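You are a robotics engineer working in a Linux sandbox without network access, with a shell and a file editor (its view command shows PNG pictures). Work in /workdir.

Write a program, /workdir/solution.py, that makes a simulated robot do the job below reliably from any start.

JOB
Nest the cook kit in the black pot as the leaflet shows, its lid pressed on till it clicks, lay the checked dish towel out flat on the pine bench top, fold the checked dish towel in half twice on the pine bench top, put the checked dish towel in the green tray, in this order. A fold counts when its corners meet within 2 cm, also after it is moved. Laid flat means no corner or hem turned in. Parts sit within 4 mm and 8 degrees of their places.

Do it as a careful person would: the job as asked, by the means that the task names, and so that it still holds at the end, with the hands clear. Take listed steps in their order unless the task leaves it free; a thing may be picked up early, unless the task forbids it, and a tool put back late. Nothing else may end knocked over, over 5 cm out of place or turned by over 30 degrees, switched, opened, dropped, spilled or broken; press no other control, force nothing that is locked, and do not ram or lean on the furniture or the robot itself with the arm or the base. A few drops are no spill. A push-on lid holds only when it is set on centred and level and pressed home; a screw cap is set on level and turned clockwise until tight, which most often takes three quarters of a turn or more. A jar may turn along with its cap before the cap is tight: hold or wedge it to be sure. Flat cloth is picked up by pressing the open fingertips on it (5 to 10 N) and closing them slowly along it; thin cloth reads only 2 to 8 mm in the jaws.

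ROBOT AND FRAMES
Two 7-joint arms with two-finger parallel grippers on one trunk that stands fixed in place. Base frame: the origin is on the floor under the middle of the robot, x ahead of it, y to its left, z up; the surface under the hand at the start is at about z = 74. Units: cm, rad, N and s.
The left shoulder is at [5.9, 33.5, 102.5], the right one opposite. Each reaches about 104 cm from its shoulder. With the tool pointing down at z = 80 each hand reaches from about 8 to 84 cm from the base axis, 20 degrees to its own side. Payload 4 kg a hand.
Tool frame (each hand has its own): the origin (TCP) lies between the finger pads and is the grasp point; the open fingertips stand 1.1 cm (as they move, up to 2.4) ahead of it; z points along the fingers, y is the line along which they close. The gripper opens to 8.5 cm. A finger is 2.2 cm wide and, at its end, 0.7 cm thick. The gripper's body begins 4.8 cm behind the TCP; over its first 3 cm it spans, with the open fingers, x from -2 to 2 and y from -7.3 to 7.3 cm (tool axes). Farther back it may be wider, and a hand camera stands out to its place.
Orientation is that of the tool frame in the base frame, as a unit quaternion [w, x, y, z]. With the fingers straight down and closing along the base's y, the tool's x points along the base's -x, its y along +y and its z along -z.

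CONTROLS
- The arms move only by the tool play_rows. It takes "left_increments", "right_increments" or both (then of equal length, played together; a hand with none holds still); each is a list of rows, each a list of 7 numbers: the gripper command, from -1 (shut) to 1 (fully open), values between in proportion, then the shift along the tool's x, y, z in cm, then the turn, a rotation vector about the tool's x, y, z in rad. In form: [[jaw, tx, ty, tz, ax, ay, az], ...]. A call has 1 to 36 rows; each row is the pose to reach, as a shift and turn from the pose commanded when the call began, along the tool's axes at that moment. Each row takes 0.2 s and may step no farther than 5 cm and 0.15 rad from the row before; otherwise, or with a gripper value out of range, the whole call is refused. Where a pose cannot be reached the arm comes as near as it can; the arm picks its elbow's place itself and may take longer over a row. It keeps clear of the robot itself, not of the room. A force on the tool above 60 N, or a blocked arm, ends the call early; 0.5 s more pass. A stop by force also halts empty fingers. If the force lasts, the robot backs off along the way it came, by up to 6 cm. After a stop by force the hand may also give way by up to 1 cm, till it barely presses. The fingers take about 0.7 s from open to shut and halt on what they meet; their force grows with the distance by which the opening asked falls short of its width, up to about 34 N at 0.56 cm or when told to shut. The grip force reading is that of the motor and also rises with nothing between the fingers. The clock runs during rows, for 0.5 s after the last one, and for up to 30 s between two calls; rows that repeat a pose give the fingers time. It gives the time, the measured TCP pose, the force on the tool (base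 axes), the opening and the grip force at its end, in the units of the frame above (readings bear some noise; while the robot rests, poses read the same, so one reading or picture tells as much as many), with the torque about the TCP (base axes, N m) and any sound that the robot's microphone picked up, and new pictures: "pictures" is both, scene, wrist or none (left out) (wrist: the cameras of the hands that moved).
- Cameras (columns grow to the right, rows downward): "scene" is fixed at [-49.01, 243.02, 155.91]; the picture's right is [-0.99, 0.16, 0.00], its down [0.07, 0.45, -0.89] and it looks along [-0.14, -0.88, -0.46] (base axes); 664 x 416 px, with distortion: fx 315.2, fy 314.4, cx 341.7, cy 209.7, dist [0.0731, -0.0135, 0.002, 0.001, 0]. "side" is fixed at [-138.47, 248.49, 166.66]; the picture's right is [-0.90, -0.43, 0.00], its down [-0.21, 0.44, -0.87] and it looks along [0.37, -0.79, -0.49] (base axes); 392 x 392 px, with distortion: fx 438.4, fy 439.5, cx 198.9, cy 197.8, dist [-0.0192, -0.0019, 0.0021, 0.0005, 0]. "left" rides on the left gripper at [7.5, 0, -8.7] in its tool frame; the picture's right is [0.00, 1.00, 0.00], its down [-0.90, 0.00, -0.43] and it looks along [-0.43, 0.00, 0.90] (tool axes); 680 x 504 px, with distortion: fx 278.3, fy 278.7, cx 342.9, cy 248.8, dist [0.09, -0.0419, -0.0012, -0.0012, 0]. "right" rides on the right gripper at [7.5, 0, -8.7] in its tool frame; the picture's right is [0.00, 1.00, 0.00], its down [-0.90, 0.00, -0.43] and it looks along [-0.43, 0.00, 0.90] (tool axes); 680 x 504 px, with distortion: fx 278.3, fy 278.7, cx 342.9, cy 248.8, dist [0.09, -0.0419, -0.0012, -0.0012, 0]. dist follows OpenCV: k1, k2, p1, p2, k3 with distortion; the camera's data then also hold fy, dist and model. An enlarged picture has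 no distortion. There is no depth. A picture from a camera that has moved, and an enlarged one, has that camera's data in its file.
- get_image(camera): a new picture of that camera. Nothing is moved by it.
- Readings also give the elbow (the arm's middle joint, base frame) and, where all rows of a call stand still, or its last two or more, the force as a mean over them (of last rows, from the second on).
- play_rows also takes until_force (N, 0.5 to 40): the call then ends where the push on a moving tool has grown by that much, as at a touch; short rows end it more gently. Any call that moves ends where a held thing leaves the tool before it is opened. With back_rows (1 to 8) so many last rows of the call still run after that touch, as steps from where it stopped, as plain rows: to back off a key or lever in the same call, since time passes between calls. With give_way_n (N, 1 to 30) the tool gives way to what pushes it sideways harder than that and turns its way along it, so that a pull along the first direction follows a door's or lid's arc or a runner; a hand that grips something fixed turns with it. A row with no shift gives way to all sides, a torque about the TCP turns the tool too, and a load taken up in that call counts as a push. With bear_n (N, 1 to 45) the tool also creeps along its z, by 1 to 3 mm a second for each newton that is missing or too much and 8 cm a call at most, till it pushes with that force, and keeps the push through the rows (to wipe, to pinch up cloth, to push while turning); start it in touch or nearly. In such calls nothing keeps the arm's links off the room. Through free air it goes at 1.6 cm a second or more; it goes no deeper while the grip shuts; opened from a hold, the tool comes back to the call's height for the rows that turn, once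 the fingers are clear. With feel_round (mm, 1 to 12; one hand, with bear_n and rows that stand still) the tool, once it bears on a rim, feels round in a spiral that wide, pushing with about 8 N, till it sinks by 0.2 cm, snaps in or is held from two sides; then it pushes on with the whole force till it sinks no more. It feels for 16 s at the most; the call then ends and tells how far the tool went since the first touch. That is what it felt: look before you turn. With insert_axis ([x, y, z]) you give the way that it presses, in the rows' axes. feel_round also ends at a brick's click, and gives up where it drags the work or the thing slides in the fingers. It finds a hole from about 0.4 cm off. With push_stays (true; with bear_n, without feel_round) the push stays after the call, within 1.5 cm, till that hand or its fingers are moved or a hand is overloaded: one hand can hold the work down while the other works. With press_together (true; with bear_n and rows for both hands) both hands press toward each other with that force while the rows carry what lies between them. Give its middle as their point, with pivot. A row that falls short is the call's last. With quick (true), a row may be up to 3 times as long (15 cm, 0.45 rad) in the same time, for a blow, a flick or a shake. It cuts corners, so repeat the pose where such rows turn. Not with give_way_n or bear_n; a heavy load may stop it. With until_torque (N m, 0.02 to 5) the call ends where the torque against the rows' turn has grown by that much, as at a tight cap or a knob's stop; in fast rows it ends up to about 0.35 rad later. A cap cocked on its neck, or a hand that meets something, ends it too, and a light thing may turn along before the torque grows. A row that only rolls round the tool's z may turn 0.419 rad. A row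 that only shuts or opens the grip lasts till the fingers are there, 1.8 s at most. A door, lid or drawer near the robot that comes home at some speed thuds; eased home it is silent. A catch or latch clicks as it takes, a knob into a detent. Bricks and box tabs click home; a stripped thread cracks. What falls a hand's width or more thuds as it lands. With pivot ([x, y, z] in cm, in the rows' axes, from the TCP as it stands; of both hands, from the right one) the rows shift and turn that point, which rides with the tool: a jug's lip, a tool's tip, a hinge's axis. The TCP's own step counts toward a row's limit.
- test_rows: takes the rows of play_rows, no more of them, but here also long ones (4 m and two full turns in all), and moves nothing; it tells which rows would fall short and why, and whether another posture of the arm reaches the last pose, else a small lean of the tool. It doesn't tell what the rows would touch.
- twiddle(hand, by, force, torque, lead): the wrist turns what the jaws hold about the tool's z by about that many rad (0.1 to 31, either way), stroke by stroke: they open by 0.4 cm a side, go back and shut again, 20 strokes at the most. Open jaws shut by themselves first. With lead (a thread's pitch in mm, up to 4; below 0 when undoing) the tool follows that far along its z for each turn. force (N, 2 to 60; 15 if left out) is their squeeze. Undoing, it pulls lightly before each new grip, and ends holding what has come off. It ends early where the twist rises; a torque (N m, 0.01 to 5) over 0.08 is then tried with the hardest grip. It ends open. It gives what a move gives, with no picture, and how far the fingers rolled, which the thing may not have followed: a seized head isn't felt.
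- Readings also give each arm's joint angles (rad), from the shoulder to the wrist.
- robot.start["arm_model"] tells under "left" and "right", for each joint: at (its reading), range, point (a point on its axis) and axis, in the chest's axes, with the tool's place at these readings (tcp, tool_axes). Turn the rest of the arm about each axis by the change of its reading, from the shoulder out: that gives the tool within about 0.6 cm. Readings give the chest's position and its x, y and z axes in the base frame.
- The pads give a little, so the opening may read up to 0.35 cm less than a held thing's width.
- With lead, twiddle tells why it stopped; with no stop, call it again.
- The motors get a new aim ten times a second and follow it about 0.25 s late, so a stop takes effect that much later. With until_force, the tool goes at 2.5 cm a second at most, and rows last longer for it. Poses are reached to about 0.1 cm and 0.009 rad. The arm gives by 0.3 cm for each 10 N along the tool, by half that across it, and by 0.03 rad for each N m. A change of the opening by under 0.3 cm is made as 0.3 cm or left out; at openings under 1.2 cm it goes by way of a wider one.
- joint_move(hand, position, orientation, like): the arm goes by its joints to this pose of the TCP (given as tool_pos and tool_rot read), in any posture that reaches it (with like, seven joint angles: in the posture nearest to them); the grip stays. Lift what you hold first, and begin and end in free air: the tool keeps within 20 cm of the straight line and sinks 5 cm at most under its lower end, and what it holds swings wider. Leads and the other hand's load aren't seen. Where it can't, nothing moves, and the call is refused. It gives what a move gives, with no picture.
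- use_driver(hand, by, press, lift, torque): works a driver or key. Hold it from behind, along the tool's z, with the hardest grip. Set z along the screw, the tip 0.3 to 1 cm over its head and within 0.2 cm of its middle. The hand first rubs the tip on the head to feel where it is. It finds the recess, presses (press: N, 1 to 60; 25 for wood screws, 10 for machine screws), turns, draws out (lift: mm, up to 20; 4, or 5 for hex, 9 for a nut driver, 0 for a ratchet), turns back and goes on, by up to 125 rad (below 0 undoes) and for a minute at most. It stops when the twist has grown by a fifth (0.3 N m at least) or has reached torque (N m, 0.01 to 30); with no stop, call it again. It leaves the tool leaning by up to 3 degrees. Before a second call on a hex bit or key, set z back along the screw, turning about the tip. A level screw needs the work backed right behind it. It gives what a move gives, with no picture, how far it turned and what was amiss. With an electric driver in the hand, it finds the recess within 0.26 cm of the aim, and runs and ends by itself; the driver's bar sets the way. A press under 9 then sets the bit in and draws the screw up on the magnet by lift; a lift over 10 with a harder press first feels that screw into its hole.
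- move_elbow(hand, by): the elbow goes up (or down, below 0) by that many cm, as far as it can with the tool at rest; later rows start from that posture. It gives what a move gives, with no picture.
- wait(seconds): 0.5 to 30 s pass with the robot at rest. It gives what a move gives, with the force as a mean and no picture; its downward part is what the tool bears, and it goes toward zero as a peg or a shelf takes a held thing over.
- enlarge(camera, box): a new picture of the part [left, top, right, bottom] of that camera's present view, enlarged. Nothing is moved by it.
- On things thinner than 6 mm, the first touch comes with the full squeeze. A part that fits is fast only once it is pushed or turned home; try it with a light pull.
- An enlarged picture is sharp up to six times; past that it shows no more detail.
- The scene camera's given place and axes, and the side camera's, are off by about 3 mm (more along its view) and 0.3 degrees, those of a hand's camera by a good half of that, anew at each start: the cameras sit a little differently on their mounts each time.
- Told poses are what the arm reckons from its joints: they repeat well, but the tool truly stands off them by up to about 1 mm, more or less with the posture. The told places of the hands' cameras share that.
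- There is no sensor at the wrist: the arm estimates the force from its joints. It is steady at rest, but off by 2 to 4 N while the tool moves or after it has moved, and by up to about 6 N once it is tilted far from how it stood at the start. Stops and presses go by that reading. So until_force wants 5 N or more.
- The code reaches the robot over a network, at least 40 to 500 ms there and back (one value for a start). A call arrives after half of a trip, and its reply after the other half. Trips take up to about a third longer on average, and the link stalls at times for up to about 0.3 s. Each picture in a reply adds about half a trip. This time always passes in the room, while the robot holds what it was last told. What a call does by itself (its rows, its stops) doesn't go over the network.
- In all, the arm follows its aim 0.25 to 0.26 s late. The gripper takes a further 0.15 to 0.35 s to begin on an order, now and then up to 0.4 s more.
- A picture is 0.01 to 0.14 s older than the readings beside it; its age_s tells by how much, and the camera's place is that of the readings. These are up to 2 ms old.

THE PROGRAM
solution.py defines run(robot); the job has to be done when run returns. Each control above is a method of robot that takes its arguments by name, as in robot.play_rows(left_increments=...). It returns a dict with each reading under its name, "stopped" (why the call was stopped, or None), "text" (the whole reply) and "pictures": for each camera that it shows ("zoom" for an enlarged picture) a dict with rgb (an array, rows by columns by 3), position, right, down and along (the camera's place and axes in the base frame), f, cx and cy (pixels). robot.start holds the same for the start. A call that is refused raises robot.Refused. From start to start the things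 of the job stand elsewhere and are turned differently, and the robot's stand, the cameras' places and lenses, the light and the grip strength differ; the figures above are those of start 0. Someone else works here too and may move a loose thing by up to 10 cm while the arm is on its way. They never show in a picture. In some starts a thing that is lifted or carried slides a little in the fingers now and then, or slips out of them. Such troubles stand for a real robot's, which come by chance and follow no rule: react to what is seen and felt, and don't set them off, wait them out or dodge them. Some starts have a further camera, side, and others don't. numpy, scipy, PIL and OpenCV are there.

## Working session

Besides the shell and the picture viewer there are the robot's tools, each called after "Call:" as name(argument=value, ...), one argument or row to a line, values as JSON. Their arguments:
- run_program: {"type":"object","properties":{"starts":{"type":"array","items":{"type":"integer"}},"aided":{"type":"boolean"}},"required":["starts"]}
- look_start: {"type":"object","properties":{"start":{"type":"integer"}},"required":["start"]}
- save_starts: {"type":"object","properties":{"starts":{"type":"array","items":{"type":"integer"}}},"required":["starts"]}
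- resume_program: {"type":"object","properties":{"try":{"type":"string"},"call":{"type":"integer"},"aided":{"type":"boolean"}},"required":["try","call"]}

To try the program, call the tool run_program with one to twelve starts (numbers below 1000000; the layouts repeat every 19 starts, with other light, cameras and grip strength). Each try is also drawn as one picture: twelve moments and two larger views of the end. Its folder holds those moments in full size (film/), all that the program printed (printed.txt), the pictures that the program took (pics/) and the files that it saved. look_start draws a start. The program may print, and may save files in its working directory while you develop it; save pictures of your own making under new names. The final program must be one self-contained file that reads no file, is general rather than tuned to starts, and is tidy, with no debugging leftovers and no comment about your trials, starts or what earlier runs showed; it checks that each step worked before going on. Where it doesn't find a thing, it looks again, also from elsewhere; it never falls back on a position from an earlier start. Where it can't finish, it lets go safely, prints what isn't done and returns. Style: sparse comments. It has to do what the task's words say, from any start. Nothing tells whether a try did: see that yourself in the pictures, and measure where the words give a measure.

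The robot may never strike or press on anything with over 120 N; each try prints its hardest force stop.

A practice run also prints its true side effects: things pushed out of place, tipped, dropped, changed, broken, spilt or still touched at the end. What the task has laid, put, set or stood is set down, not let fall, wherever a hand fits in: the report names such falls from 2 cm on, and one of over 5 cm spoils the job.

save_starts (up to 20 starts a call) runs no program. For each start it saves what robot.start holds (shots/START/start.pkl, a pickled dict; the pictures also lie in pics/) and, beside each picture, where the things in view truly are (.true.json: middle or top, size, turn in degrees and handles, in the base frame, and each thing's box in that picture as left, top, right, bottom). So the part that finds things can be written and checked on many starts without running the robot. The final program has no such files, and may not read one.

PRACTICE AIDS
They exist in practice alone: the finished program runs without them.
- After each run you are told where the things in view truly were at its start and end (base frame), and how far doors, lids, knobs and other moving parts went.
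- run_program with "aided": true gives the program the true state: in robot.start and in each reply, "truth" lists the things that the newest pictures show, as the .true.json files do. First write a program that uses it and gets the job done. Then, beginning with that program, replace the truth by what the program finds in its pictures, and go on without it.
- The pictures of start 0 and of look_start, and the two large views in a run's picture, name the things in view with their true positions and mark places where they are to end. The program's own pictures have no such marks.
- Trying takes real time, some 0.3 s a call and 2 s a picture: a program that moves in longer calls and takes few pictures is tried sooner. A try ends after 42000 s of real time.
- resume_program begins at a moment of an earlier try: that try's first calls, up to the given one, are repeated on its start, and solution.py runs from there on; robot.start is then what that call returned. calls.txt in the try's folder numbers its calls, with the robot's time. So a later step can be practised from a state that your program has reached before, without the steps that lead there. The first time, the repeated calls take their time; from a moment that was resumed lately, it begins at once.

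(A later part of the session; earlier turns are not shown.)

```bash
cd /workdir && cat src/a_core.py src/d_cloth.py
```

```text
"""Nest the cook kit, then flatten the dish towel, fold it twice and lay it in the tray."""
from collections import namedtuple
from itertools import permutations

import cv2
import numpy as np
from scipy import ndimage, optimize
from scipy.spatial.transform import Rotation

BENCH = 74.0
HANDS = ('left', 'right')
SIDE = {'left': 1.0, 'right': -1.0}
SHOULDER = {hand: np.array([5.9, 33.5 * SIDE[hand], 102.5]) for hand in HANDS}
UPPER_ARM, FOREARM, WRIST_LENGTH = 42.1, 31.4, 31.0
WRIST_RANGE, WRIST_BEND = (25.4, 72.6), 1.92
CAMERA_OUT, CAMERA_BACK = 7.5, 8.7
OPEN = 8.5
DOWN = np.diag([-1.0, 1.0, -1.0])


class Failed(Exception):
    """A step cannot be finished."""


# ---------------------------------------------------------------- geometry

def vec(*values):
    return np.array(values, float)


def at(xy, z):
    return vec(xy[0], xy[1], z)


def norm(v):
    return float(np.linalg.norm(v))


def unit(v):
    return np.asarray(v, float) / max(norm(v), 1e-9)


def heading(angle):
    return vec(np.cos(angle), np.sin(angle))


def angle_of(v):
    return float(np.arctan2(v[1], v[0]))


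def across(v):
    return vec(-v[1], v[0])


def wrap(angle, near=0.0, period=2 * np.pi):
    return near + (angle - near + period / 2) % period - period / 2


def tip_ahead(gap):
    """How far the fingertips stand ahead of the TCP at this opening."""
    return np.sqrt(5.75 ** 2 - (gap / 2 - 0.57) ** 2) - 3.32


class Pose(namedtuple('Pose', 'p yaw gap lean', defaults=[(0.0, 0.0)])):
    """TCP place, turn about the vertical, opening, and the way the fingers lean (rad).

    At yaw 0 the fingers close along y and the camera stands out toward -x.
    """

    @property
    def matrix(self):
        tilt = Rotation.from_rotvec([self.lean[1], -self.lean[0], 0.0])
        return (tilt * Rotation.from_euler('z', self.yaw)).as_matrix() @ DOWN

    def but(self, **changes):
        return self._replace(**changes)

    def shifted(self, x=0.0, y=0.0, z=0.0):
        return self.but(p=self.p + vec(x, y, z))

    def blend(self, other, t):
        return Pose(self.p + (other.p - self.p) * t, self.yaw + (other.yaw - self.yaw) * t, other.gap,
                    np.add(self.lean, np.subtract(other.lean, self.lean) * t))


def easy_yaw(hand, xy):
    """The yaw in the middle of the wrist's range: the camera points away from the shoulder."""
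    return angle_of(np.subtract(xy[:2], SHOULDER[hand][:2])) + np.pi * SIDE[hand]


def unwound(hand, pose):
    return pose.but(yaw=wrap(pose.yaw, easy_yaw(hand, pose.p)))


def twist(hand, xy, yaw):
    return abs(wrap(yaw - easy_yaw(hand, xy)))


def wrist_offset(hand, pose):
    return pose.p - pose.matrix[:, 2] * WRIST_LENGTH - SHOULDER[hand]


def reachable(hand, pose):
    """Whether the wrist is in the arm's range, and not bent too far with the elbow up."""
    offset = wrist_offset(hand, pose)
    distance = norm(offset)
    if not WRIST_RANGE[0] <= distance <= WRIST_RANGE[1]:
        return False
    dip = np.arccos((distance ** 2 + FOREARM ** 2 - UPPER_ARM ** 2) / (2 * distance * FOREARM))
    slope = np.arcsin(offset[2] / distance) - dip
    return at(unit(offset[:2]) * np.cos(slope), np.sin(slope)) @ pose.matrix[:, 2] > np.cos(WRIST_BEND)


def within_reach(hand, pose, limit=0.9):
    """The pose with the least further lean that the arm can reach."""
    outward = unit((pose.p - SHOULDER[hand])[:2])
    way = -outward if norm(wrist_offset(hand, pose)) < WRIST_RANGE[0] else outward
    for lean in np.arange(0.0, limit, 0.02):
        leaned = pose.but(lean=np.add(pose.lean, way * lean))
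        if reachable(hand, leaned):
            break
    return leaned


def camera_pose(hand, xy, height, yaw, gap=OPEN):
    """The pose that puts the hand's camera at this place, looking down."""
    pose = Pose(at(xy, height), yaw, gap)
    for _ in range(3):
        pose = pose.but(p=at(xy, height) - pose.matrix @ vec(CAMERA_OUT, 0.0, -CAMERA_BACK))
        pose = within_reach(hand, pose.but(lean=(0.0, 0.0)))
    return pose


def aimed_pose(hand, target, height, yaw=np.pi):
    """The pose that has this place on the bench in the middle of the camera's free view."""
    xy = vec(*target[:2])
    for _ in range(8):
        pose = camera_pose(hand, xy, height, yaw)
        ray = pose.matrix @ vec(-0.155, 0.0, 1.0)
        xy += 0.5 * (target[:2] - xy - ray[:2] * (BENCH - height) / ray[2])
    return pose


# ---------------------------------------------------------------- pictures

class View:
    """A picture with its camera."""

    def __init__(self, picture, correction=(0.0, 0.0, 0.0)):
        self.rgb = np.asarray(picture['rgb'], np.float32)
        self.origin = np.asarray(picture['position'], float) + correction
        self.axes = np.array([picture['right'], picture['down'], picture['along']], float)
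        self.focal = vec(picture['f'], picture.get('fy', picture['f']))
        self.centre = vec(picture['cx'], picture['cy'])
        self.dist = np.asarray(picture.get('dist', np.zeros(5)), float)

    def project(self, points):
        local = (np.asarray(points, float) - self.origin) @ self.axes.T
        depth = np.maximum(local[..., 2], 1e-3)
        x, y = local[..., 0] / depth, local[..., 1] / depth
        r2 = x * x + y * y
        k1, k2, p1, p2, k3 = self.dist
        radial = 1 + r2 * (k1 + r2 * (k2 + r2 * k3))
        u = x * radial + 2 * p1 * x * y + p2 * (r2 + 2 * x * x)
        v = y * radial + p1 * (r2 + 2 * y * y) + 2 * p2 * x * y
        pixels = np.stack([u, v], -1) * self.focal + self.centre
        pixels[r2 > 2.2] = -1e4
        return pixels

    def sample(self, points):
        """Colours at a 2-D array of points, and which of them the picture holds."""
        pixels = self.project(points).astype(np.float32)
        height, width = self.rgb.shape[:2]
        seen = (pixels >= 1).all(-1) & (pixels[..., 0] < width - 2) & (pixels[..., 1] < height - 2)
        colours = cv2.remap(self.rgb, pixels[..., 0], pixels[..., 1], cv2.INTER_LINEAR,
                            borderMode=cv2.BORDER_REPLICATE)
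        return colours, seen

    def past_fingers(self, points, gap=0.0):
        """Which of the points lie in the part of the picture that the fingers leave free."""
        column, row = np.moveaxis((self.project(points) - self.centre) / self.focal, -1, 0)
        return (row < 0.13) | (row < 0.55) & (abs(column) < 0.04 * (gap - 0.8))


# ---------------------------------------------------------------- the arms

class Arms:
    def __init__(self, robot):
        self.robot = robot
        self.last = robot.start
        self.gap = {hand: OPEN for hand in HANDS}
        self.mount = {hand: np.zeros(3) for hand in HANDS}
        self.sounds = []

    def note(self, reply):
        self.last = reply
        self.sounds += [line for line in reply['text'].splitlines() if line.startswith('heard')]
        return reply['stopped']

    def matrix(self, hand):
        w, x, y, z = self.last[hand + '_tool_rot']
        return Rotation.from_quat([x, y, z, w]).as_matrix()

    def pose(self, hand):
        matrix = self.matrix(hand)
        lean = unit(matrix[:2, 2]) * np.arccos(np.clip(-matrix[2, 2], -1, 1))
        upright = Rotation.from_rotvec([-lean[1], lean[0], 0.0]).as_matrix() @ matrix
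        yaw = np.arctan2(-upright[0, 1], upright[1, 1])
        return unwound(hand, Pose(vec(*self.last[hand + '_tool_pos']), yaw, self.gap[hand], lean))

    def width(self, hand):
        return self.last[hand + '_finger_gap']

    def squeeze(self, hand):
        return self.last[hand + '_grip_force']

    def force(self, hand):
        return vec(*self.last[hand + '_force'])

    def rows(self, hand, poses):
        p, matrix = self.pose(hand).p, self.matrix(hand)
        return [[float(np.clip(2 * pose.gap / OPEN - 1, -1, 1)), *map(float, matrix.T @ (pose.p - p)),
                 *map(float, Rotation.from_matrix(matrix.T @ pose.matrix).as_rotvec())] for pose in poses]

    def paths(self, legs, step, turn_step=0.13):
        """Rows along straight legs, each a {hand: pose}."""
        here = {hand: self.pose(hand) for hand in legs[0]}
        paths = {hand: [] for hand in here}
        for leg in legs:
            leg = {hand: unwound(hand, goal) for hand, goal in leg.items()}
            count = 1
            for hand, goal in leg.items():
                turn = abs(goal.yaw - here[hand].yaw) + norm(np.subtract(goal.lean, here[hand].lean))
                count = max(count, int(np.ceil(max(norm(goal.p - here[hand].p) / step, turn / turn_step))))
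            for hand, goal in leg.items():
                paths[hand] += [here[hand].blend(goal, (i + 1) / count) for i in range(count)]
                here[hand] = goal
        return paths

    def play(self, paths, **options):
        """Run equally long lists of poses; returns why they were stopped, or None."""
        while any(paths.values()):
            paths = self.paths([{hand: path[i] for hand, path in paths.items()}
                                for i in range(len(next(iter(paths.values()))))], 4.9, 0.148)
            part = {hand: path[:21] for hand, path in paths.items()}
            paths = {hand: path[21:] for hand, path in paths.items()}
            stopped = self.note(self.robot.play_rows(
                **{hand + '_increments': self.rows(hand, path) for hand, path in part.items()}, **options))
            self.gap.update({hand: path[-1].gap for hand, path in part.items()})
            if stopped:
                return stopped
            if 'out of reach' in self.last['text'] and any(
                    norm(self.pose(hand).p - path[-1].p) > 1.5 for hand, path in part.items()):
                return 'out of reach'
        return None

    def both(self, *legs, step=4.0, **options):
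        return self.play(self.paths(legs, step), **options)

    def move(self, hand, *poses, step=4.0, **options):
        return self.both(*[{hand: pose} for pose in poses], step=step, **options)

    def jaws(self, hands, gaps, **options):
        rows = [[float(np.clip(2 * gap / OPEN - 1, -1, 1))] + [0.0] * 6 for gap in gaps]
        self.gap.update({hand: gaps[-1] for hand in hands})
        return self.note(self.robot.play_rows(**{hand + '_increments': rows for hand in hands}, **options))

    def travel(self, hand, goal, height, **options):
        """Up to the height, across, and down to the goal."""
        here = self.pose(hand)
        poses = [within_reach(hand, goal.but(p=at(goal.p, max(height, goal.p[2]))))]
        if here.p[2] < height - 0.5:
            poses.insert(0, within_reach(hand, here.but(p=at(here.p, height))))
        if goal.p[2] < height - 0.01:
            poses.append(within_reach(hand, goal))
        return self.move(hand, *poses, **options)

    def settle(self, hand, goal):
        """Take out what a move left over."""
        if norm(goal.p - self.pose(hand).p) > 0.07:
            self.move(hand, goal)

    def pause(self, seconds):
        self.note(self.robot.wait(seconds=seconds))

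    def square_up(self, hand, pose):
        """Go to a pose in free air by the joints, with the elbow up and the wrist unwound."""
        pose = unwound(hand, pose)
        easy = easy_yaw(hand, pose.p)
        like = [-SIDE[hand] * wrap(easy - np.pi), 0.4, 0.0, 1.5, 0.0, 1.3, SIDE[hand] * (easy - pose.yaw)]
        x, y, z, w = map(float, Rotation.from_matrix(pose.matrix).as_quat())
        self.note(self.robot.joint_move(hand=hand, position=pose.p.tolist(), orientation=[w, x, y, z],
                                        like=[float(angle) for angle in like]))

    def look(self, hand, box=None):
        if box is None:
            picture = self.robot.get_image(camera=hand)['pictures'][hand]
        else:
            picture = self.robot.enlarge(camera=hand, box=[int(v) for v in box])['pictures']['zoom']
        return View(picture, self.matrix(hand) @ self.mount[hand])


# ---------------------------------------------------------------- seeing the towel

PITCH = 3.96
CHECKS = np.array([9, 11])
SIZE = CHECKS * PITCH
WHITE, PALE, DARK = 0.3, 0.75, 1.04

# A corner: its tip, the directions of its short and its long hem, and how unlike a flat corner it looks.
Corner = namedtuple('Corner', 'tip hems flaw')


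def weave(along, over):
    """The towel's blueness at a place measured from a crossing, along and across the dark stripe."""
    pale, dark = (ramp(abs(wrap(distance, 0.0, PITCH)), 0.8, 0.35) for distance in (along, over))
    return WHITE + np.maximum(pale * (PALE - WHITE), dark * (DARK - WHITE))


def widened(grid, mask, radius):
    return ndimage.distance_transform_edt(~mask) * grid.cell <= radius


class Cloth:
    """What a picture shows of the towel, taken as lying on the bench."""

    def __init__(self, view, pine, low, high, gap=OPEN, z=BENCH + 0.3):
        self.grid = grid = Grid(low, high, 0.2)
        points = grid.points(z)
        colours, seen = view.sample(points)
        self.seen = seen & view.past_fingers(points, gap)
        tint = tints(colours, pine)
        self.blue = np.clip(tint[..., BLUE] - tint[..., RED], 0, DARK) * ramp(tint[..., BLUE], -0.1, 0.05) * self.seen
        self.stripes = ndimage.binary_opening((self.blue > 0.55) & (tint[..., BLUE] > 0.3), iterations=1)
        labels, count = ndimage.label(~widened(grid, ~widened(grid, self.stripes, 2.4), 2.4))
        sizes = np.bincount(labels[self.stripes], minlength=count + 2)[1:]
        self.mask = ndimage.binary_fill_holes(labels == sizes.argmax() + 1)
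        self.area = self.mask.sum() * grid.cell ** 2
        self.points = grid.xy[self.mask]

    def best_matches(self, scores, floor, spacing):
        """Places, layer numbers and values of the local best of a stack of score maps."""
        best, which = scores.max(0), scores.argmax(0)
        peaks = (best == ndimage.maximum_filter(best, int(spacing / self.grid.cell))) & (best > floor)
        return zip(self.grid.xy[peaks], which[peaks], best[peaks])

    def crossings(self):
        """Places where two stripes cross flat, and the dark stripe's direction at each."""
        offsets, weight = self.grid.disc(1.7)
        mean = correlate(self.blue, weight)
        spread = np.sqrt(np.maximum(correlate(self.blue ** 2, weight) - mean ** 2, 0.02))
        angles, scores = np.arange(30) * np.pi / 30, []
        for angle in angles:
            pattern = weave(offsets @ heading(angle), offsets @ across(heading(angle)))
            pattern -= (pattern * weight).sum()
            scores.append(correlate(self.blue, pattern * weight / np.sqrt((pattern ** 2 * weight).sum())) / spread)
        found = list(self.best_matches(np.array(scores) * self.mask, 0.78, 4.6))
        return np.reshape([xy for xy, _, _ in found], (-1, 2)), [heading(angles[k]) for _, k, _ in found]

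    def lattice(self):
        """The largest unbroken patch of crossings, as an array of places by column and row (nan: none)."""
        places, ways = self.crossings()
        free, best = set(range(len(places))), {(0, 0): vec(np.nan, np.nan)}
        while free:
            first = free.pop()
            patch, queue = {(0, 0): places[first]}, [((0, 0), ways[first])]
            for cell, way in queue:
                for step in ((1, 0), (-1, 0), (0, 1), (0, -1)):
                    onward = step[0] * way + step[1] * across(way)
                    offsets = places - patch[cell]
                    misses = np.hypot((offsets @ onward - PITCH + 0.3) / 1.1, offsets @ across(onward) / 1.2)
                    k, there = misses.argmin(), (cell[0] + step[0], cell[1] + step[1])
                    if misses[k] < 1 and k in free and there not in patch and abs(ways[k] @ way) > 0.85:
                        free.remove(k)
                        patch[there] = places[k]
                        queue.append((there, ways[k] * np.sign(ways[k] @ way)))
            best = max(best, patch, key=len)
        cells = np.array(list(best)) - np.min(list(best), axis=0)
        lattice = np.full((*(cells.max(0) + 1), 2), np.nan)
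        lattice[tuple(cells.T)] = list(best.values())
        return lattice

    def corners(self):
        """The corners that lie fairly flat with bare bench beside them, best first."""
        offsets, _ = self.grid.disc(5.6)
        shapes, flaws = [], []
        for angle in np.arange(48) * np.pi / 24:
            ways = heading(angle), across(heading(angle))
            a, b = offsets @ ways[0], offsets @ ways[1]
            inside = ramp(np.minimum(a, b) + PITCH / 2, -0.2, 0.2)
            weight = np.maximum(abs(a + 0.1), abs(b + 0.1)) < 2.9
            beside = (abs(np.minimum(a, b) + 3.4) < 0.6) & (np.maximum(a, b) < 3.5)
            weight = weight / weight.sum()
            energy = correlate(self.blue ** 2, weight)
            clutter = correlate(self.stripes | ~self.seen, beside / beside.sum())
            for hems, pattern in ((ways, weave(a, b) * inside), (ways[::-1], weave(b, a) * inside)):
                error = energy - 2 * correlate(self.blue, weight * pattern) + (weight * pattern ** 2).sum()
                flaws.append(np.sqrt(np.maximum(error, 0)) + clutter)
                shapes.append(hems)
        found = [Corner(xy - PITCH / 2 * (shapes[k][0] + shapes[k][1]), shapes[k], -float(score))
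                 for xy, k, score in self.best_matches(-np.array(flaws) - ~self.mask, -0.25, 8.0)]
        return sorted(found, key=lambda corner: corner.flaw)

    def short_stubs(self, lattice):
        """How many stripes end short of where the hem should be."""
        count = 0
        for rows in (lattice, lattice[::-1], lattice.swapaxes(0, 1), lattice.swapaxes(0, 1)[::-1]):
            outer = np.where(np.isnan(rows[0]), 2 * rows[1] - rows[2], rows[0])
            inner = np.where(np.isnan(rows[1]), (outer + rows[2]) / 2, rows[1])
            for end, before in zip(outer[1:-1], inner[1:-1]):
                way = unit(end - before)
                spots = end + 1.4 * way + np.outer([-0.4, 0.0, 0.4], across(way))
                count += not (np.isfinite(spots).all() and self.grid.read(self.blue, spots).max() > 0.5)
        return count

    def shift_from(self, earlier, place):
        """How far the cloth round this place has moved since an earlier picture, or None if it is unlike."""
        offsets = np.moveaxis(np.mgrid[-30:31, -30:31], 0, -1) * 0.2
        shared = self.grid.read(self.seen, place + offsets) > 0.99
        now = self.grid.read(blur(self.blue, 1.5), place + offsets)[shared]
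        before = blur(earlier.blue, 1.0)
        best = np.zeros(2)
        for step in (0.25, 0.04):
            shifts = best + np.moveaxis(np.mgrid[-5:6, -5:6], 0, -1).reshape(-1, 2) * step
            scores = [np.nan_to_num(np.corrcoef(now, earlier.grid.read(before, place + offsets[shared] - shift))[0, 1])
                      for shift in shifts]
            best = shifts[np.argmax(scores)]
        log('  shift', best, max(scores))
        return best if max(scores) > 0.6 else None

    def outline(self):
        """The smallest rectangle round the cloth: its middle, the way of its shorter sides, and its sides."""
        middle, sides, degrees = cv2.minAreaRect(self.points.astype(np.float32))
        angle = np.radians(degrees) + np.pi / 2 * (sides[1] < sides[0])
        return vec(*middle), heading(wrap(angle, 0.0, np.pi)), np.sort(sides)


def sheet_fit(lattice, cell):
    """The place of a lattice cell and the steps along columns and rows there, from the crossings round it."""
    cells = np.argwhere(np.isfinite(lattice[..., 0]))
    weight = np.exp(-np.linalg.norm(cells - cell, axis=1) / 0.8)[:, None]
    terms = np.column_stack([np.ones(len(cells)), cells - cell])
    return np.linalg.lstsq(terms * weight, lattice[tuple(cells.T)] * weight, rcond=None)[0]


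def sheet_corners(lattice, found):
    """The corners of a whole lattice: as found where they lie flat, else where they belong."""
    corners = []
    for signs in ((1, 1), (1, -1), (-1, 1), (-1, -1)):
        place, *steps = sheet_fit(lattice, np.where(np.array(signs) > 0, 0, CHECKS - 1))
        hems = tuple(sign * unit(step) for sign, step in zip(signs, steps))
        missing = np.isnan(lattice[::signs[0], ::signs[1], 0][:2, :2])
        spare = Corner(place - PITCH / 2 * (hems[0] + hems[1]), hems, 0.25 + 0.06 * missing.sum())
        near = [corner for corner in found if norm(corner.tip - spare.tip) < 2 and not missing[0, 0]]
        corners.append(near[0] if near else spare)
    return corners


def upper_corner(lattice, found):
    """The farthest corner of the layer that lies on top, or None if too little of that shows."""
    if np.isfinite(lattice[..., 0]).sum() < 8 or min(lattice.shape[:2]) < 2:
        return None
    place, *steps = sheet_fit(lattice, np.unravel_index(np.nanargmax(lattice[..., 0]), lattice.shape[:2]))
    hems = tuple(-np.sign(step[0]) * unit(step) for step in steps)
    spare = Corner(place - PITCH / 2 * (hems[0] + hems[1]), hems, 0.25)
    return next((corner for corner in found if norm(corner.tip - spare.tip) < 5), spare)
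```

```bash
cd /workdir && cat dev/t_w2.py dev/t_y1.py dev/dbg.py dev/t.py; cat dev/lg.sh; ls -d */ ; ls runs 2>/dev/null | tail -5
```

```text
def claim(name, n):
    for i in range(n):
        try:
            os.mkdir('/tmp/claim_%s_%d' % (name, i)); return i
        except FileExistsError: pass
    return _random.SystemRandom().randrange(n)
def close_on(a, ways, gap, press, rows, pin=1.0):
    paths = {}
    for h, way in ways.items():
        here = a.pose(h)
        paths[h] = [here.but(p=here.p - here.matrix[:, 2] * (tip_ahead(n) - tip_ahead(here.gap)) + at(way * pin * (here.gap - n) / 2, 0), gap=n)
                    for n in [*np.linspace(here.gap, gap, rows + 1)[1:], gap]]
    a.play(paths, **({'bear_n': press} if press else {})); a.gap.update(dict.fromkeys(ways, gap))
def body(robot):
    V = dict(press=9, d=4.7, row=4.3, H=10, lift=(-1.5, 3.0, 8), lean=0.85, gap=5.5, depth=3.2, inset=2.2, start=8.5, zend=2.0); V.update(VARIANTS[claim(NAME, len(VARIANTS))]); print(V)
    a, b, t = setup(robot, *EB); f = t.fingers; t.layers = 2
    cloth = t.look(t.place(18, 22), 118); lattice = cloth.lattice()
    if lattice[4, -1, 0] < lattice[4, 0, 0]: lattice = lattice[:, ::-1]
    if lattice[0, 2, 1] < lattice[-1, 2, 1]: lattice = lattice[::-1]
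    C0 = corners_now(); print(np.round(C0[:, :2], 1).tolist())
    def snap(tag, hands=('left',), box=(200, 150, 480, 360)):
        TAG[0] = tag
        for h in hands: a.look(h, box)
        print(tag, np.round(corners_now() - vec(*C0[np.argmin(C0[:, 1]), :2], 74), 1).tolist(), np.round([a.width(h) for h in HANDS], 2), np.round([a.squeeze(h) for h in HANDS]))
    spot = lambda c, r: sheet_fit(lattice, (c, r))[0]
    m, s = spot(-0.5, V['row']), spot(8.5, V['row']); way = unit(s - m); on = across(way); gap = V['d'] + 0.7
    yaws = {h: angle_of(way) + np.pi / 2 * SIDE[h] for h in HANDS}
    pose = tip_pose('right', at(m + way * (V['d'] - gap / 2), BENCH + 0.3), yaws['right'], gap, way * 0.04 - on * 0.08)
    hem = spot(-0.5 + V['side'] / PITCH, -0.5); g0 = V['arch'] + 0.6
    push = tip_pose('left', at(hem + on * (V['arch'] - g0 / 2), BENCH + 0.2), angle_of(on) + np.pi / 2, g0, on * 0.03)
    a.travel('left', push.shifted(z=6), 90)
    a.travel('right', pose.shifted(x=6, y=-12, z=16), 90)
    f.press({'left': push}, 8); close_on(a, {'left': on}, V['base'], 8, 6); snap('arch')
    a.move('left', a.pose('left').shifted(z=6), step=1.0); snap('left')
    crown = spot(-0.5, -0.5) + on * (V['arch'] - V['base'] / 2 - V['relax'])
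    def scoop(depth, gap, z=0.0, centred=False):
        p = Pose(vec(0, 0, 0), yaws['left'], gap, way * V['lean']); M = p.matrix; side_ = M[:, 1] * np.sign(M[2, 1])
        return p.but(p=at(crown + way * depth, BENCH + 0.8 + z) + side_ * V['gap'] / 2 - M[:, 2] * tip_ahead(V['gap']))
    print(a.move('left', scoop(-1.5, V['gap'], 5), step=2.0), a.move('left', scoop(-0.8, V['gap']), step=0.8, until_force=6)); snap('before'); side('before', at(crown, 76), 12)
    print(a.move('left', scoop(V['depth'], V['gap']), step=0.6)); snap('in')
    a.jaws(['left'], [*np.linspace(V['gap'], 0, 5)[1:], 0, 0, 0]); snap('shut')
    a.move('right', pose.shifted(z=10), pose.shifted(z=5))
    f.press({'right': pose}, V['press']); close_on(a, {'right': way}, 0.0, V['press'], 8)
    a.move('right', a.pose('right').shifted(z=0.4))
    weak = [h for h in HANDS if a.squeeze(h) < 15]
    if 'right' in weak: a.jaws(['right'], [a.width('right') + 0.35, 0, 0, 0])
    r0 = f.tip('right'); r2 = -0.5 + V['arch'] / 2 / PITCH
    l0 = f.tip('left')
    ends = {'left': spot(8.5, r2) - way * (V['depth'] + 0.4 * V['zend']), 'right': s - way * (V['d'] + 0.4 * V['zend'])}
    starts = {'left': l0, 'right': r0}
    def leg(s, z, lean=0.2):
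        out = {}
        for h in HANDS:
            L = norm(ends[h] - starts[h][:2]); w = unit(ends[h] - starts[h][:2])
            out[h] = tip_pose(h, at(starts[h][:2] + w * (s if s >= 0 else L + s), BENCH + z), yaws[h], 0.0, way * lean + on * 0.05 if h == 'left' else -on * 0.25)
        return out
    H = V['H']
    print(a.both(leg(4, 8, 0.5), leg(H - 2, H, 0.3), leg(-14, H), step=1.5)); snap('top')
    print(a.both(leg(-H + 2, H - 2), leg(-2, V['zend'] + 2), leg(-0.01, V['zend']), step=1.0)); snap('down')
    close_on(a, dict.fromkeys(HANDS, way), 6.0, 0, 6, -1.0); a.pause(0.5); snap('open')
    f.withdraw(HANDS)
    TAG[0] = 'end'; t.layers = 4; t.look(ends['left'] + vec(6, 5), 100); a.look('right', (170, 0, 510, 252)); C = corners_now(); print('end max %.1f' % max(norm(p - q) for p in C for q in C), np.round(C - C.mean(0), 1).tolist())
NAME, EB = 'wb', (21.75, 2.0)
VARIANTS = [dict(arch=6.9, base=3.8, side=1.7, relax=0.3, gap=4.0, lean=0.95, depth=2.2)]
run = spied(body)

def claim(name, n):
    for i in range(n):
        try:
            os.mkdir('/tmp/claim_%s_%d' % (name, i)); return i
        except FileExistsError: pass
    return _random.SystemRandom().randrange(n)
def close_on(a, ways, gap, press, rows, pin=1.0):
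    paths = {}
    for h, way in ways.items():
        here = a.pose(h)
        paths[h] = [here.but(p=here.p - here.matrix[:, 2] * (tip_ahead(n) - tip_ahead(here.gap)) + at(way * pin * (here.gap - n) / 2, 0), gap=n)
                    for n in [*np.linspace(here.gap, gap, rows + 1)[1:], gap]]
    a.play(paths, **({'bear_n': press} if press else {})); a.gap.update(dict.fromkeys(ways, gap))
def body(robot):
    V = dict(press=9, out=0.7, d=3.3, tilt=0.05, rows=(0.1, 4.3), leans=(0.1, 0.2), H=10, zend=1.0, zs=1.1); V.update(VARIANTS[claim(NAME, len(VARIANTS))]); print(V)
    a, b, t = setup(robot, *EB); f = t.fingers; t.layers = 2
    cloth = t.look(t.place(18, 22), 118); lattice = cloth.lattice()
    if lattice[4, -1, 0] < lattice[4, 0, 0]: lattice = lattice[:, ::-1]
    if lattice[0, 2, 1] < lattice[-1, 2, 1]: lattice = lattice[::-1]
    C0 = corners_now(); print(np.round(C0[:, :2], 1).tolist())
    gap = V['d'] + V['out']; poses, ways, ends, leans = {}, {}, {}, {}
    for h, row, lean in zip(HANDS, V['rows'], V['leans']):
        m, s = (sheet_fit(lattice, (c, row))[0] for c in (-0.5, 8.5)); way = ways[h] = unit(s - m)
        leans[h] = across(way) * lean * SIDE[h]
        yaw = angle_of(way) + np.pi / 2 * SIDE[h]
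        poses[h] = tip_pose(h, at(m + way * (V['d'] - gap / 2), BENCH + 0.2 + 1.1 * np.sin(lean)), yaw, gap, leans[h] + way * V['tilt'])
        ends[h] = s - way * V['d']
    print(leans, [twist(h, p.p, p.yaw) for h, p in poses.items()], [twist(h, ends[h], p.yaw) for h, p in poses.items()])
    a.travel('left', within_reach('left', poses['left'].shifted(x=-3, y=20, z=16)), 96)
    t.approach(poses)
    def snap(tag, hands=('left',), box=(240, 190, 440, 340)):
        TAG[0] = tag
        for h in hands: a.look(h, box)
        print(tag, np.round(corners_now() - vec(*C0[np.argmin(C0[:, 1]), :2], 74), 1).tolist(), np.round([a.width(h) for h in HANDS], 2), np.round([a.squeeze(h) for h in HANDS]))
    f.press(poses, V['press'])
    close_on(a, ways, 0.0, V['press'], 8)
    a.both({h: a.pose(h).shifted(z=0.4) for h in HANDS})
    for _ in range(2):
        weak = [h for h in HANDS if a.squeeze(h) < 15 and f.holding(h)]
        if weak: print('weak', weak); a.jaws(weak, [max(a.width(h) for h in weak) + 0.35, 0, 0, 0])
    snap('pinched', HANDS)
    starts = {h: f.tip(h) for h in HANDS}; yaws = {h: a.pose(h).yaw for h in HANDS}
    def leg(s, z, L_=(0.05, -0.2), R_=(-0.25, 0), dx=0):
        out = {}
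        for h in HANDS:
            L = norm(ends[h] - starts[h][:2]); w = unit(ends[h] - starts[h][:2])
            out[h] = tip_pose(h, at(starts[h][:2] + vec(dx, 0) + w * (s if s >= 0 else L + s), BENCH + z), yaws[h], 0.0, vec(*(L_ if h == 'left' else R_)))
        return out
    H = V['H']
    print(a.both(leg(2, 4), leg(H - 2, H), leg(-14, H), step=1.5)); 0
    print(a.both(leg(-H + 1, H - 2), leg(-2, 3), leg(-0.01, V['zend']), step=1.0)); snap('down', HANDS)
    close_on(a, ways, 6.5, 0, 6, -1.0); a.pause(0.5); snap('open', HANDS)
    def tips_to(s, z, gap, step):
        out = {}
        for h in HANDS:
            lean = vec(*((0.05, -0.22) if h == 'left' else (-0.2, 0)))
            out[h] = tip_pose(h, at(ends[h] + ways[h] * (s + gap / 2), BENCH + z + gap / 2 * abs(lean[1]) + 1.1 * abs(lean[0])), yaws[h], gap, lean)
        return a.both(out, step=step)
    tips_to(0, 5, 6.5, 1.0); a.pause(1.0); snap('lifted', HANDS)
    ends['left'] = ends['left'] - vec(V['rows'][0] * PITCH + 0.6, 0)
    tips_to(-3, 5, 0.0, 2.0); tips_to(-3, V['zs'], 0.0, 1.5); tips_to(V['d'] - 1.1, V['zs'], 0.0, 0.8); snap('mid')
    a.jaws(HANDS, [0.0] * 8, bear_n=6); snap('dab')
    a.both({h: a.pose(h).shifted(z=4) for h in HANDS}, step=1.0); snap('after'); a.pause(5); snap('later', ())
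    f.withdraw(HANDS)
    TAG[0] = 'end'; t.layers = 4; t.look(ends['left'] + vec(6, 5), 100); a.look('right', (170, 30, 510, 282)); C = corners_now(); print('end max %.1f' % max(norm(p - q) for p in C for q in C), np.round(C - C.mean(0), 1).tolist())
NAME, EB = 'yd', (21.75, 2.0)
VARIANTS = [dict(d=4.7, rows=(0.3, 4.2), leans=(0.0, 0.25), tilt=0.04, zs=1.0)]
run = spied(body)

# ================================================================ development hooks
import pickle, traceback, os, time as _time
KEEP, TRUTH, TAG = [], {}, ['']

class Spy:
    def __init__(s, robot):
        s._r = robot; s.Refused = robot.Refused; s.start = robot.start; s.now = dict(robot.start); s._note(robot.start); s.n = 0
    def _note(s, r):
        for t in r.get('truth') or []: TRUTH[t['name']] = t
        if 'left_tool_pos' in r: s.now = {k: v for k, v in r.items() if k not in ('pictures', 'truth', 'arm_model')}
        if r.get('pictures'):
            pics = {k: dict(p, rgb=cv2.imencode('.png', np.ascontiguousarray(p['rgb']))[1]) for k, p in r['pictures'].items() if k not in ('scene', 'side')}
            KEEP.append({'pictures': pics, 'truth': r.get('truth'), 'last': s.now, 'tag': TAG[0]})
        for x in (r.get('text') or '').split('\n'):
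            if 'out of reach' in x or 'heard' in x or ('stopped' in x and 'force on the tool changed' not in x): log('   !!', x[:170])
        return r
    def __getattr__(s, name):
        f = getattr(s._r, name)
        def call(**kw):
            s.n += name != 'test_rows'
            return s._note(f(**kw)) if name != 'test_rows' else f(**kw)
        return call

SPY, LOG = [None], []
def log(*a):
    s = SPY[0]
    def f(v):
        if isinstance(v, (np.ndarray, list, tuple)):
            try: return str(np.round(np.array(v, float), 2).tolist())
            except Exception: return str(v)
        return f'{v:.2f}' if isinstance(v, (float, np.floating)) else str(v)
    LOG.append((f"[{s.n} {s.now.get('time', 0):.0f}s p{len(KEEP) - 1}] " if s else '') + ' '.join(f(v) for v in a))

def spied(body):
    def run(robot):
        SPY[0] = Spy.__new__(Spy); SPY[0].n = 0; SPY[0].now = {}; SPY[0].__init__(robot)
        try:
            body(SPY[0])
        except Exception:
            log(traceback.format_exc()); print(traceback.format_exc().strip().split('\n')[-1][-200:])
        finally:
            pickle.dump(KEEP, open('keep.pkl', 'wb')); open('log.txt', 'w').write('\n'.join(LOG) + '\n')
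    return run

TRUE_NAME = {'pot': 'black billy pot', 'windscreen ring': 'windscreen ring', 'brass dish': 'brass dish', 'can stove': 'purple can stove', 'flame cover': 'orange flame cover', 'fuel measure': 'white fuel measure', 'lid': 'billy lid'}
def T(part): return np.array(TRUTH.get(TRUE_NAME[part.name], {}).get('centre', [np.nan] * 3)[:2])
def TZ(part): return TRUTH.get(TRUE_NAME[part.name], {}).get('centre', [np.nan] * 3)[2] - part.height / 2
def towel(tag=''):
    t = TRUTH['checked dish towel']; C = np.array(t['own_corners'])
    log(tag, 'towel', ' '.join('%.0f,%.0f,%.1f' % (c[0], c[1], c[2] - 74) for c in C), t['lies_open'], 'top %.1f' % (t['top_z'] - 74), 'sides', ' '.join('%.1f' % norm(C[i] - C[i - 1]) for i in range(4))); return C
def corners_now():
    SPY[0].get_image(camera='scene'); KEEP.pop()
    return np.array(TRUTH['checked dish towel']['own_corners'])
def folds(tag):
    C = corners_now() if tag in ('laid', 'hang') else np.array(TRUTH['checked dish towel']['own_corners'])
    if np.ptp(C[:, :2], axis=0).max() > 20:
        C = C[np.argsort(-C[:, 1])]; P = [c[np.argsort(-c[:, 2])] for c in (C[:2], C[2:])]
        log('RESULT', tag, 'bottom-top L', np.round(P[0][1] - P[0][0], 1), 'R', np.round(P[1][1] - P[1][0], 1))
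    elif tag == 'hang':
        log('RESULT', tag, np.round(C - C.mean(0), 1))
    else:
        log('  by index', np.round(C - vec(*C.mean(0)[:2], 74), 1))
        C = C[np.argsort(-C[:, 2])]
        log('RESULT', tag, 'max %.1f' % max(norm((a - b)[:2]) for a in C for b in C), np.round(C[1:] - C[0], 1))
def laid(*a):
    C = corners_now(); t = TRUTH['checked dish towel']
    log('RESULT lay', *a, t['lies_open'], 'top %.1f' % (t['top_z'] - 74), ' '.join('%.1f' % norm(C[i] - C[i - 1]) for i in range(4)))
def aimed(poses):
    if TAG[0] == 'fold1':
        C = np.array(TRUTH['checked dish towel']['own_corners'])[:, :2]
        M = [(C[i] + C[i - 1]) / 2 for i in range(4) if norm(C[i] - C[i - 1]) > 39]
        if len(M) == 2:
            tips = {h: (p.p + p.matrix[:, 2] * tip_ahead(p.gap))[:2] for h, p in poses.items()}
            n = across(unit(M[0] - M[1])); n *= np.sign(n @ across(tips['left'] - tips['right']))
            log('RESULT aim back', [(t - M[0]) @ n for t in tips.values()])
import random as _random
VARIANT = {}
def pick(name, options):
    v = _random.SystemRandom().choice(options); log('RESULT pick', name, v) if name != 'style' else 0; return v
FIX = {}
_pick = pick
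def pick(name, options): return _pick(name, [FIX[name]] if name in FIX else options)
def setup(robot, E, B):
    a = Arms(robot); a.pause(0.5)
    b = Bench(a, vec(E + 30.3, B + 6.8)); b.edge, b.board = E, B
    b.tray = Tray(b.place(17, 68.5), 0.0)
    return a, b, Towel(a, b)
def closeups(arms):
    if FIX.get('close'):
        for h in HANDS: arms.look(h, (270, 280, 410, 384))
def show(tag):
    C = corners_now(); log('RESULT', tag, np.round(C - vec(0, 0, 74), 1), 'top %.1f' % (TRUTH['checked dish towel']['top_z'] - 74), 'max %.1f' % max(norm(p - q) for p in C for q in C)); return C
SCENE = []
def side(tag, p, half=20):
    if not SCENE: SCENE.append(View(SPY[0].get_image(camera='scene')['pictures']['scene'])); KEEP.pop()
    u, v = SCENE[0].project(np.array([p], float))[0]; old, TAG[0] = TAG[0], tag
    SPY[0].enlarge(camera='scene', box=[int(u - half), int(v - half * 0.7), int(u + half), int(v + half * 0.7)]); TAG[0] = old
def one_fold(a, f, place, ridge, gap, press, depth, y, E, hand='right'):
    pose = pinch_pose(hand, place, ridge, gap, [], 0.0, 0.0)
    a.travel(hand, within_reach(hand, pose.shifted(z=8)), 90)
    f.pinch({hand: pose}, press, (0, 0)); show('pinched')
    tip = f.tip(hand); high = BENCH + depth + 3
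    f.lead(hand, at(tip, high), step=2.0); a.pause(0.5); show('hang')
    f.lead(hand, vec(E + 20, y, high), turn=wrap(np.pi / 2 - a.pose(hand).yaw, 0, np.pi)); side('hang', (E + 20, y, 86), 26)
    f.lead(hand, vec(E - 3, y, high), step=2.5); a.pause(0.8); end = E + depth + 6
    f.lead(hand, vec(E - 3, y, high - 8), vec(end - 7, y, BENCH + 4), vec(end - 1, y, BENCH + 1.5), vec(end, y, BENCH + 0.8), step=1.5); show('laid')
    a.jaws([hand], [2.0] * 2); a.move(hand, a.pose(hand).shifted(x=2.6), step=0.7); f.withdraw([hand])
def press_slide(a, f, hand, place, yaw, gap, shift, press=3):
    pose = pinch_pose(hand, place, yaw, gap, [], 0.0, 0.0)
    a.travel(hand, within_reach(hand, pose.shifted(z=4)), 88)
    a.move(hand, pose.shifted(z=0.5), step=0.5, until_force=10)
    a.play({hand: [a.pose(hand).but(gap=gap)] * 5}, bear_n=press)
    a.move(hand, a.pose(hand).shifted(*shift), step=0.6, bear_n=press)
    f.withdraw([hand])
def restore(a, f, spots=(10.5,)):
    for along in spots:
        C = corners_now()[:, :2]; L, R = (C[1] + C[2]) / 2, (C[0] + C[3]) / 2
        places = {'left': L + vec(along, -2.5), 'right': R + vec(along, 2.5)}
        poses = {h: pinch_pose(h, p, SIDE[h] * np.pi / 2, 8.4, [], 0.0, -0.15) for h, p in places.items()}
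        a.both({h: within_reach(h, a.pose(h).but(p=p.p + vec(0, 6 * SIDE[h], 9))) for h, p in poses.items()})
        a.both(*[{h: within_reach(h, p.shifted(y=y * SIDE[h], z=r)) for h, p in poses.items()} for y, r in ((6, 9), (0, 9), (0, 2))])
        a.both({h: p.shifted(z=0.3) for h, p in poses.items()}, step=0.7, until_force=10)
        a.play({h: [a.pose(h).but(gap=8.4)] * 5 for h in HANDS}, bear_n=3)
        goal = {'left': vec(29.3, -22 + 18.2), 'right': vec(29.3, -22 - 18.2)}
        a.both({h: a.pose(h).shifted(*(goal[h] - c)) for h, c in zip(HANDS, (L, R))}, step=1.0, bear_n=3)
        f.withdraw(HANDS)
        if np.ptp(corners_now()[:, 1]) > 35: break
def shape(tag):
    C = corners_now(); P = C[:, :2]; u = (P[1] - P[0] + P[2] - P[3]) / 2; w = (P[3] - P[0] + P[2] - P[1]) / 2
    log('RESULT', tag, 'shear %.2f' % (w @ unit(u)), 'diag', [norm(P[0] - P[2]), norm(P[1] - P[3])]); return P
def quad(tag):
    C = corners_now(); log('RESULT', tag, 'max %.1f' % max(norm(p - q) for p in C for q in C), np.round(C - C.mean(0), 1), 'at', np.round(C.mean(0) - vec(0, 0, 74), 1), 'top %.1f' % (TRUTH['checked dish towel']['top_z'] - 74))

def body(robot):
    a = Arms(robot)
    a.square_up('left', camera_pose('left', (56, 24), 126, np.pi)); a.square_up('right', camera_pose('right', (56, -36), 126, np.pi))
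    pine = pine_colour(a.look('left'))
    k = Kit(a)
    try:
        k.run(); log('RESULT kit ok')
    except Failed as e:
        log('RESULT kit FAILED', e)
    b = Bench(a, k.pot); b.pine['left'] = pine; TAG[0] = 'bench'
    b.survey(); Towel(a, b).run()

run = spied(body)
cd /workdir; R=${1:-$(ls runs | tail -1)}; cat runs/$R*/log.txt | sed 's/^\[\([0-9]*\)[^]]*\] */\1 /; s/RESULT //; s/, /,/g' | grep -v "${2:-zzzz}" | cut -c1-170
dev/
pics/
runs/
shots/
src/
start0/
v/
095_start120
096_start120
097_start120
098_start120
099_start120
```

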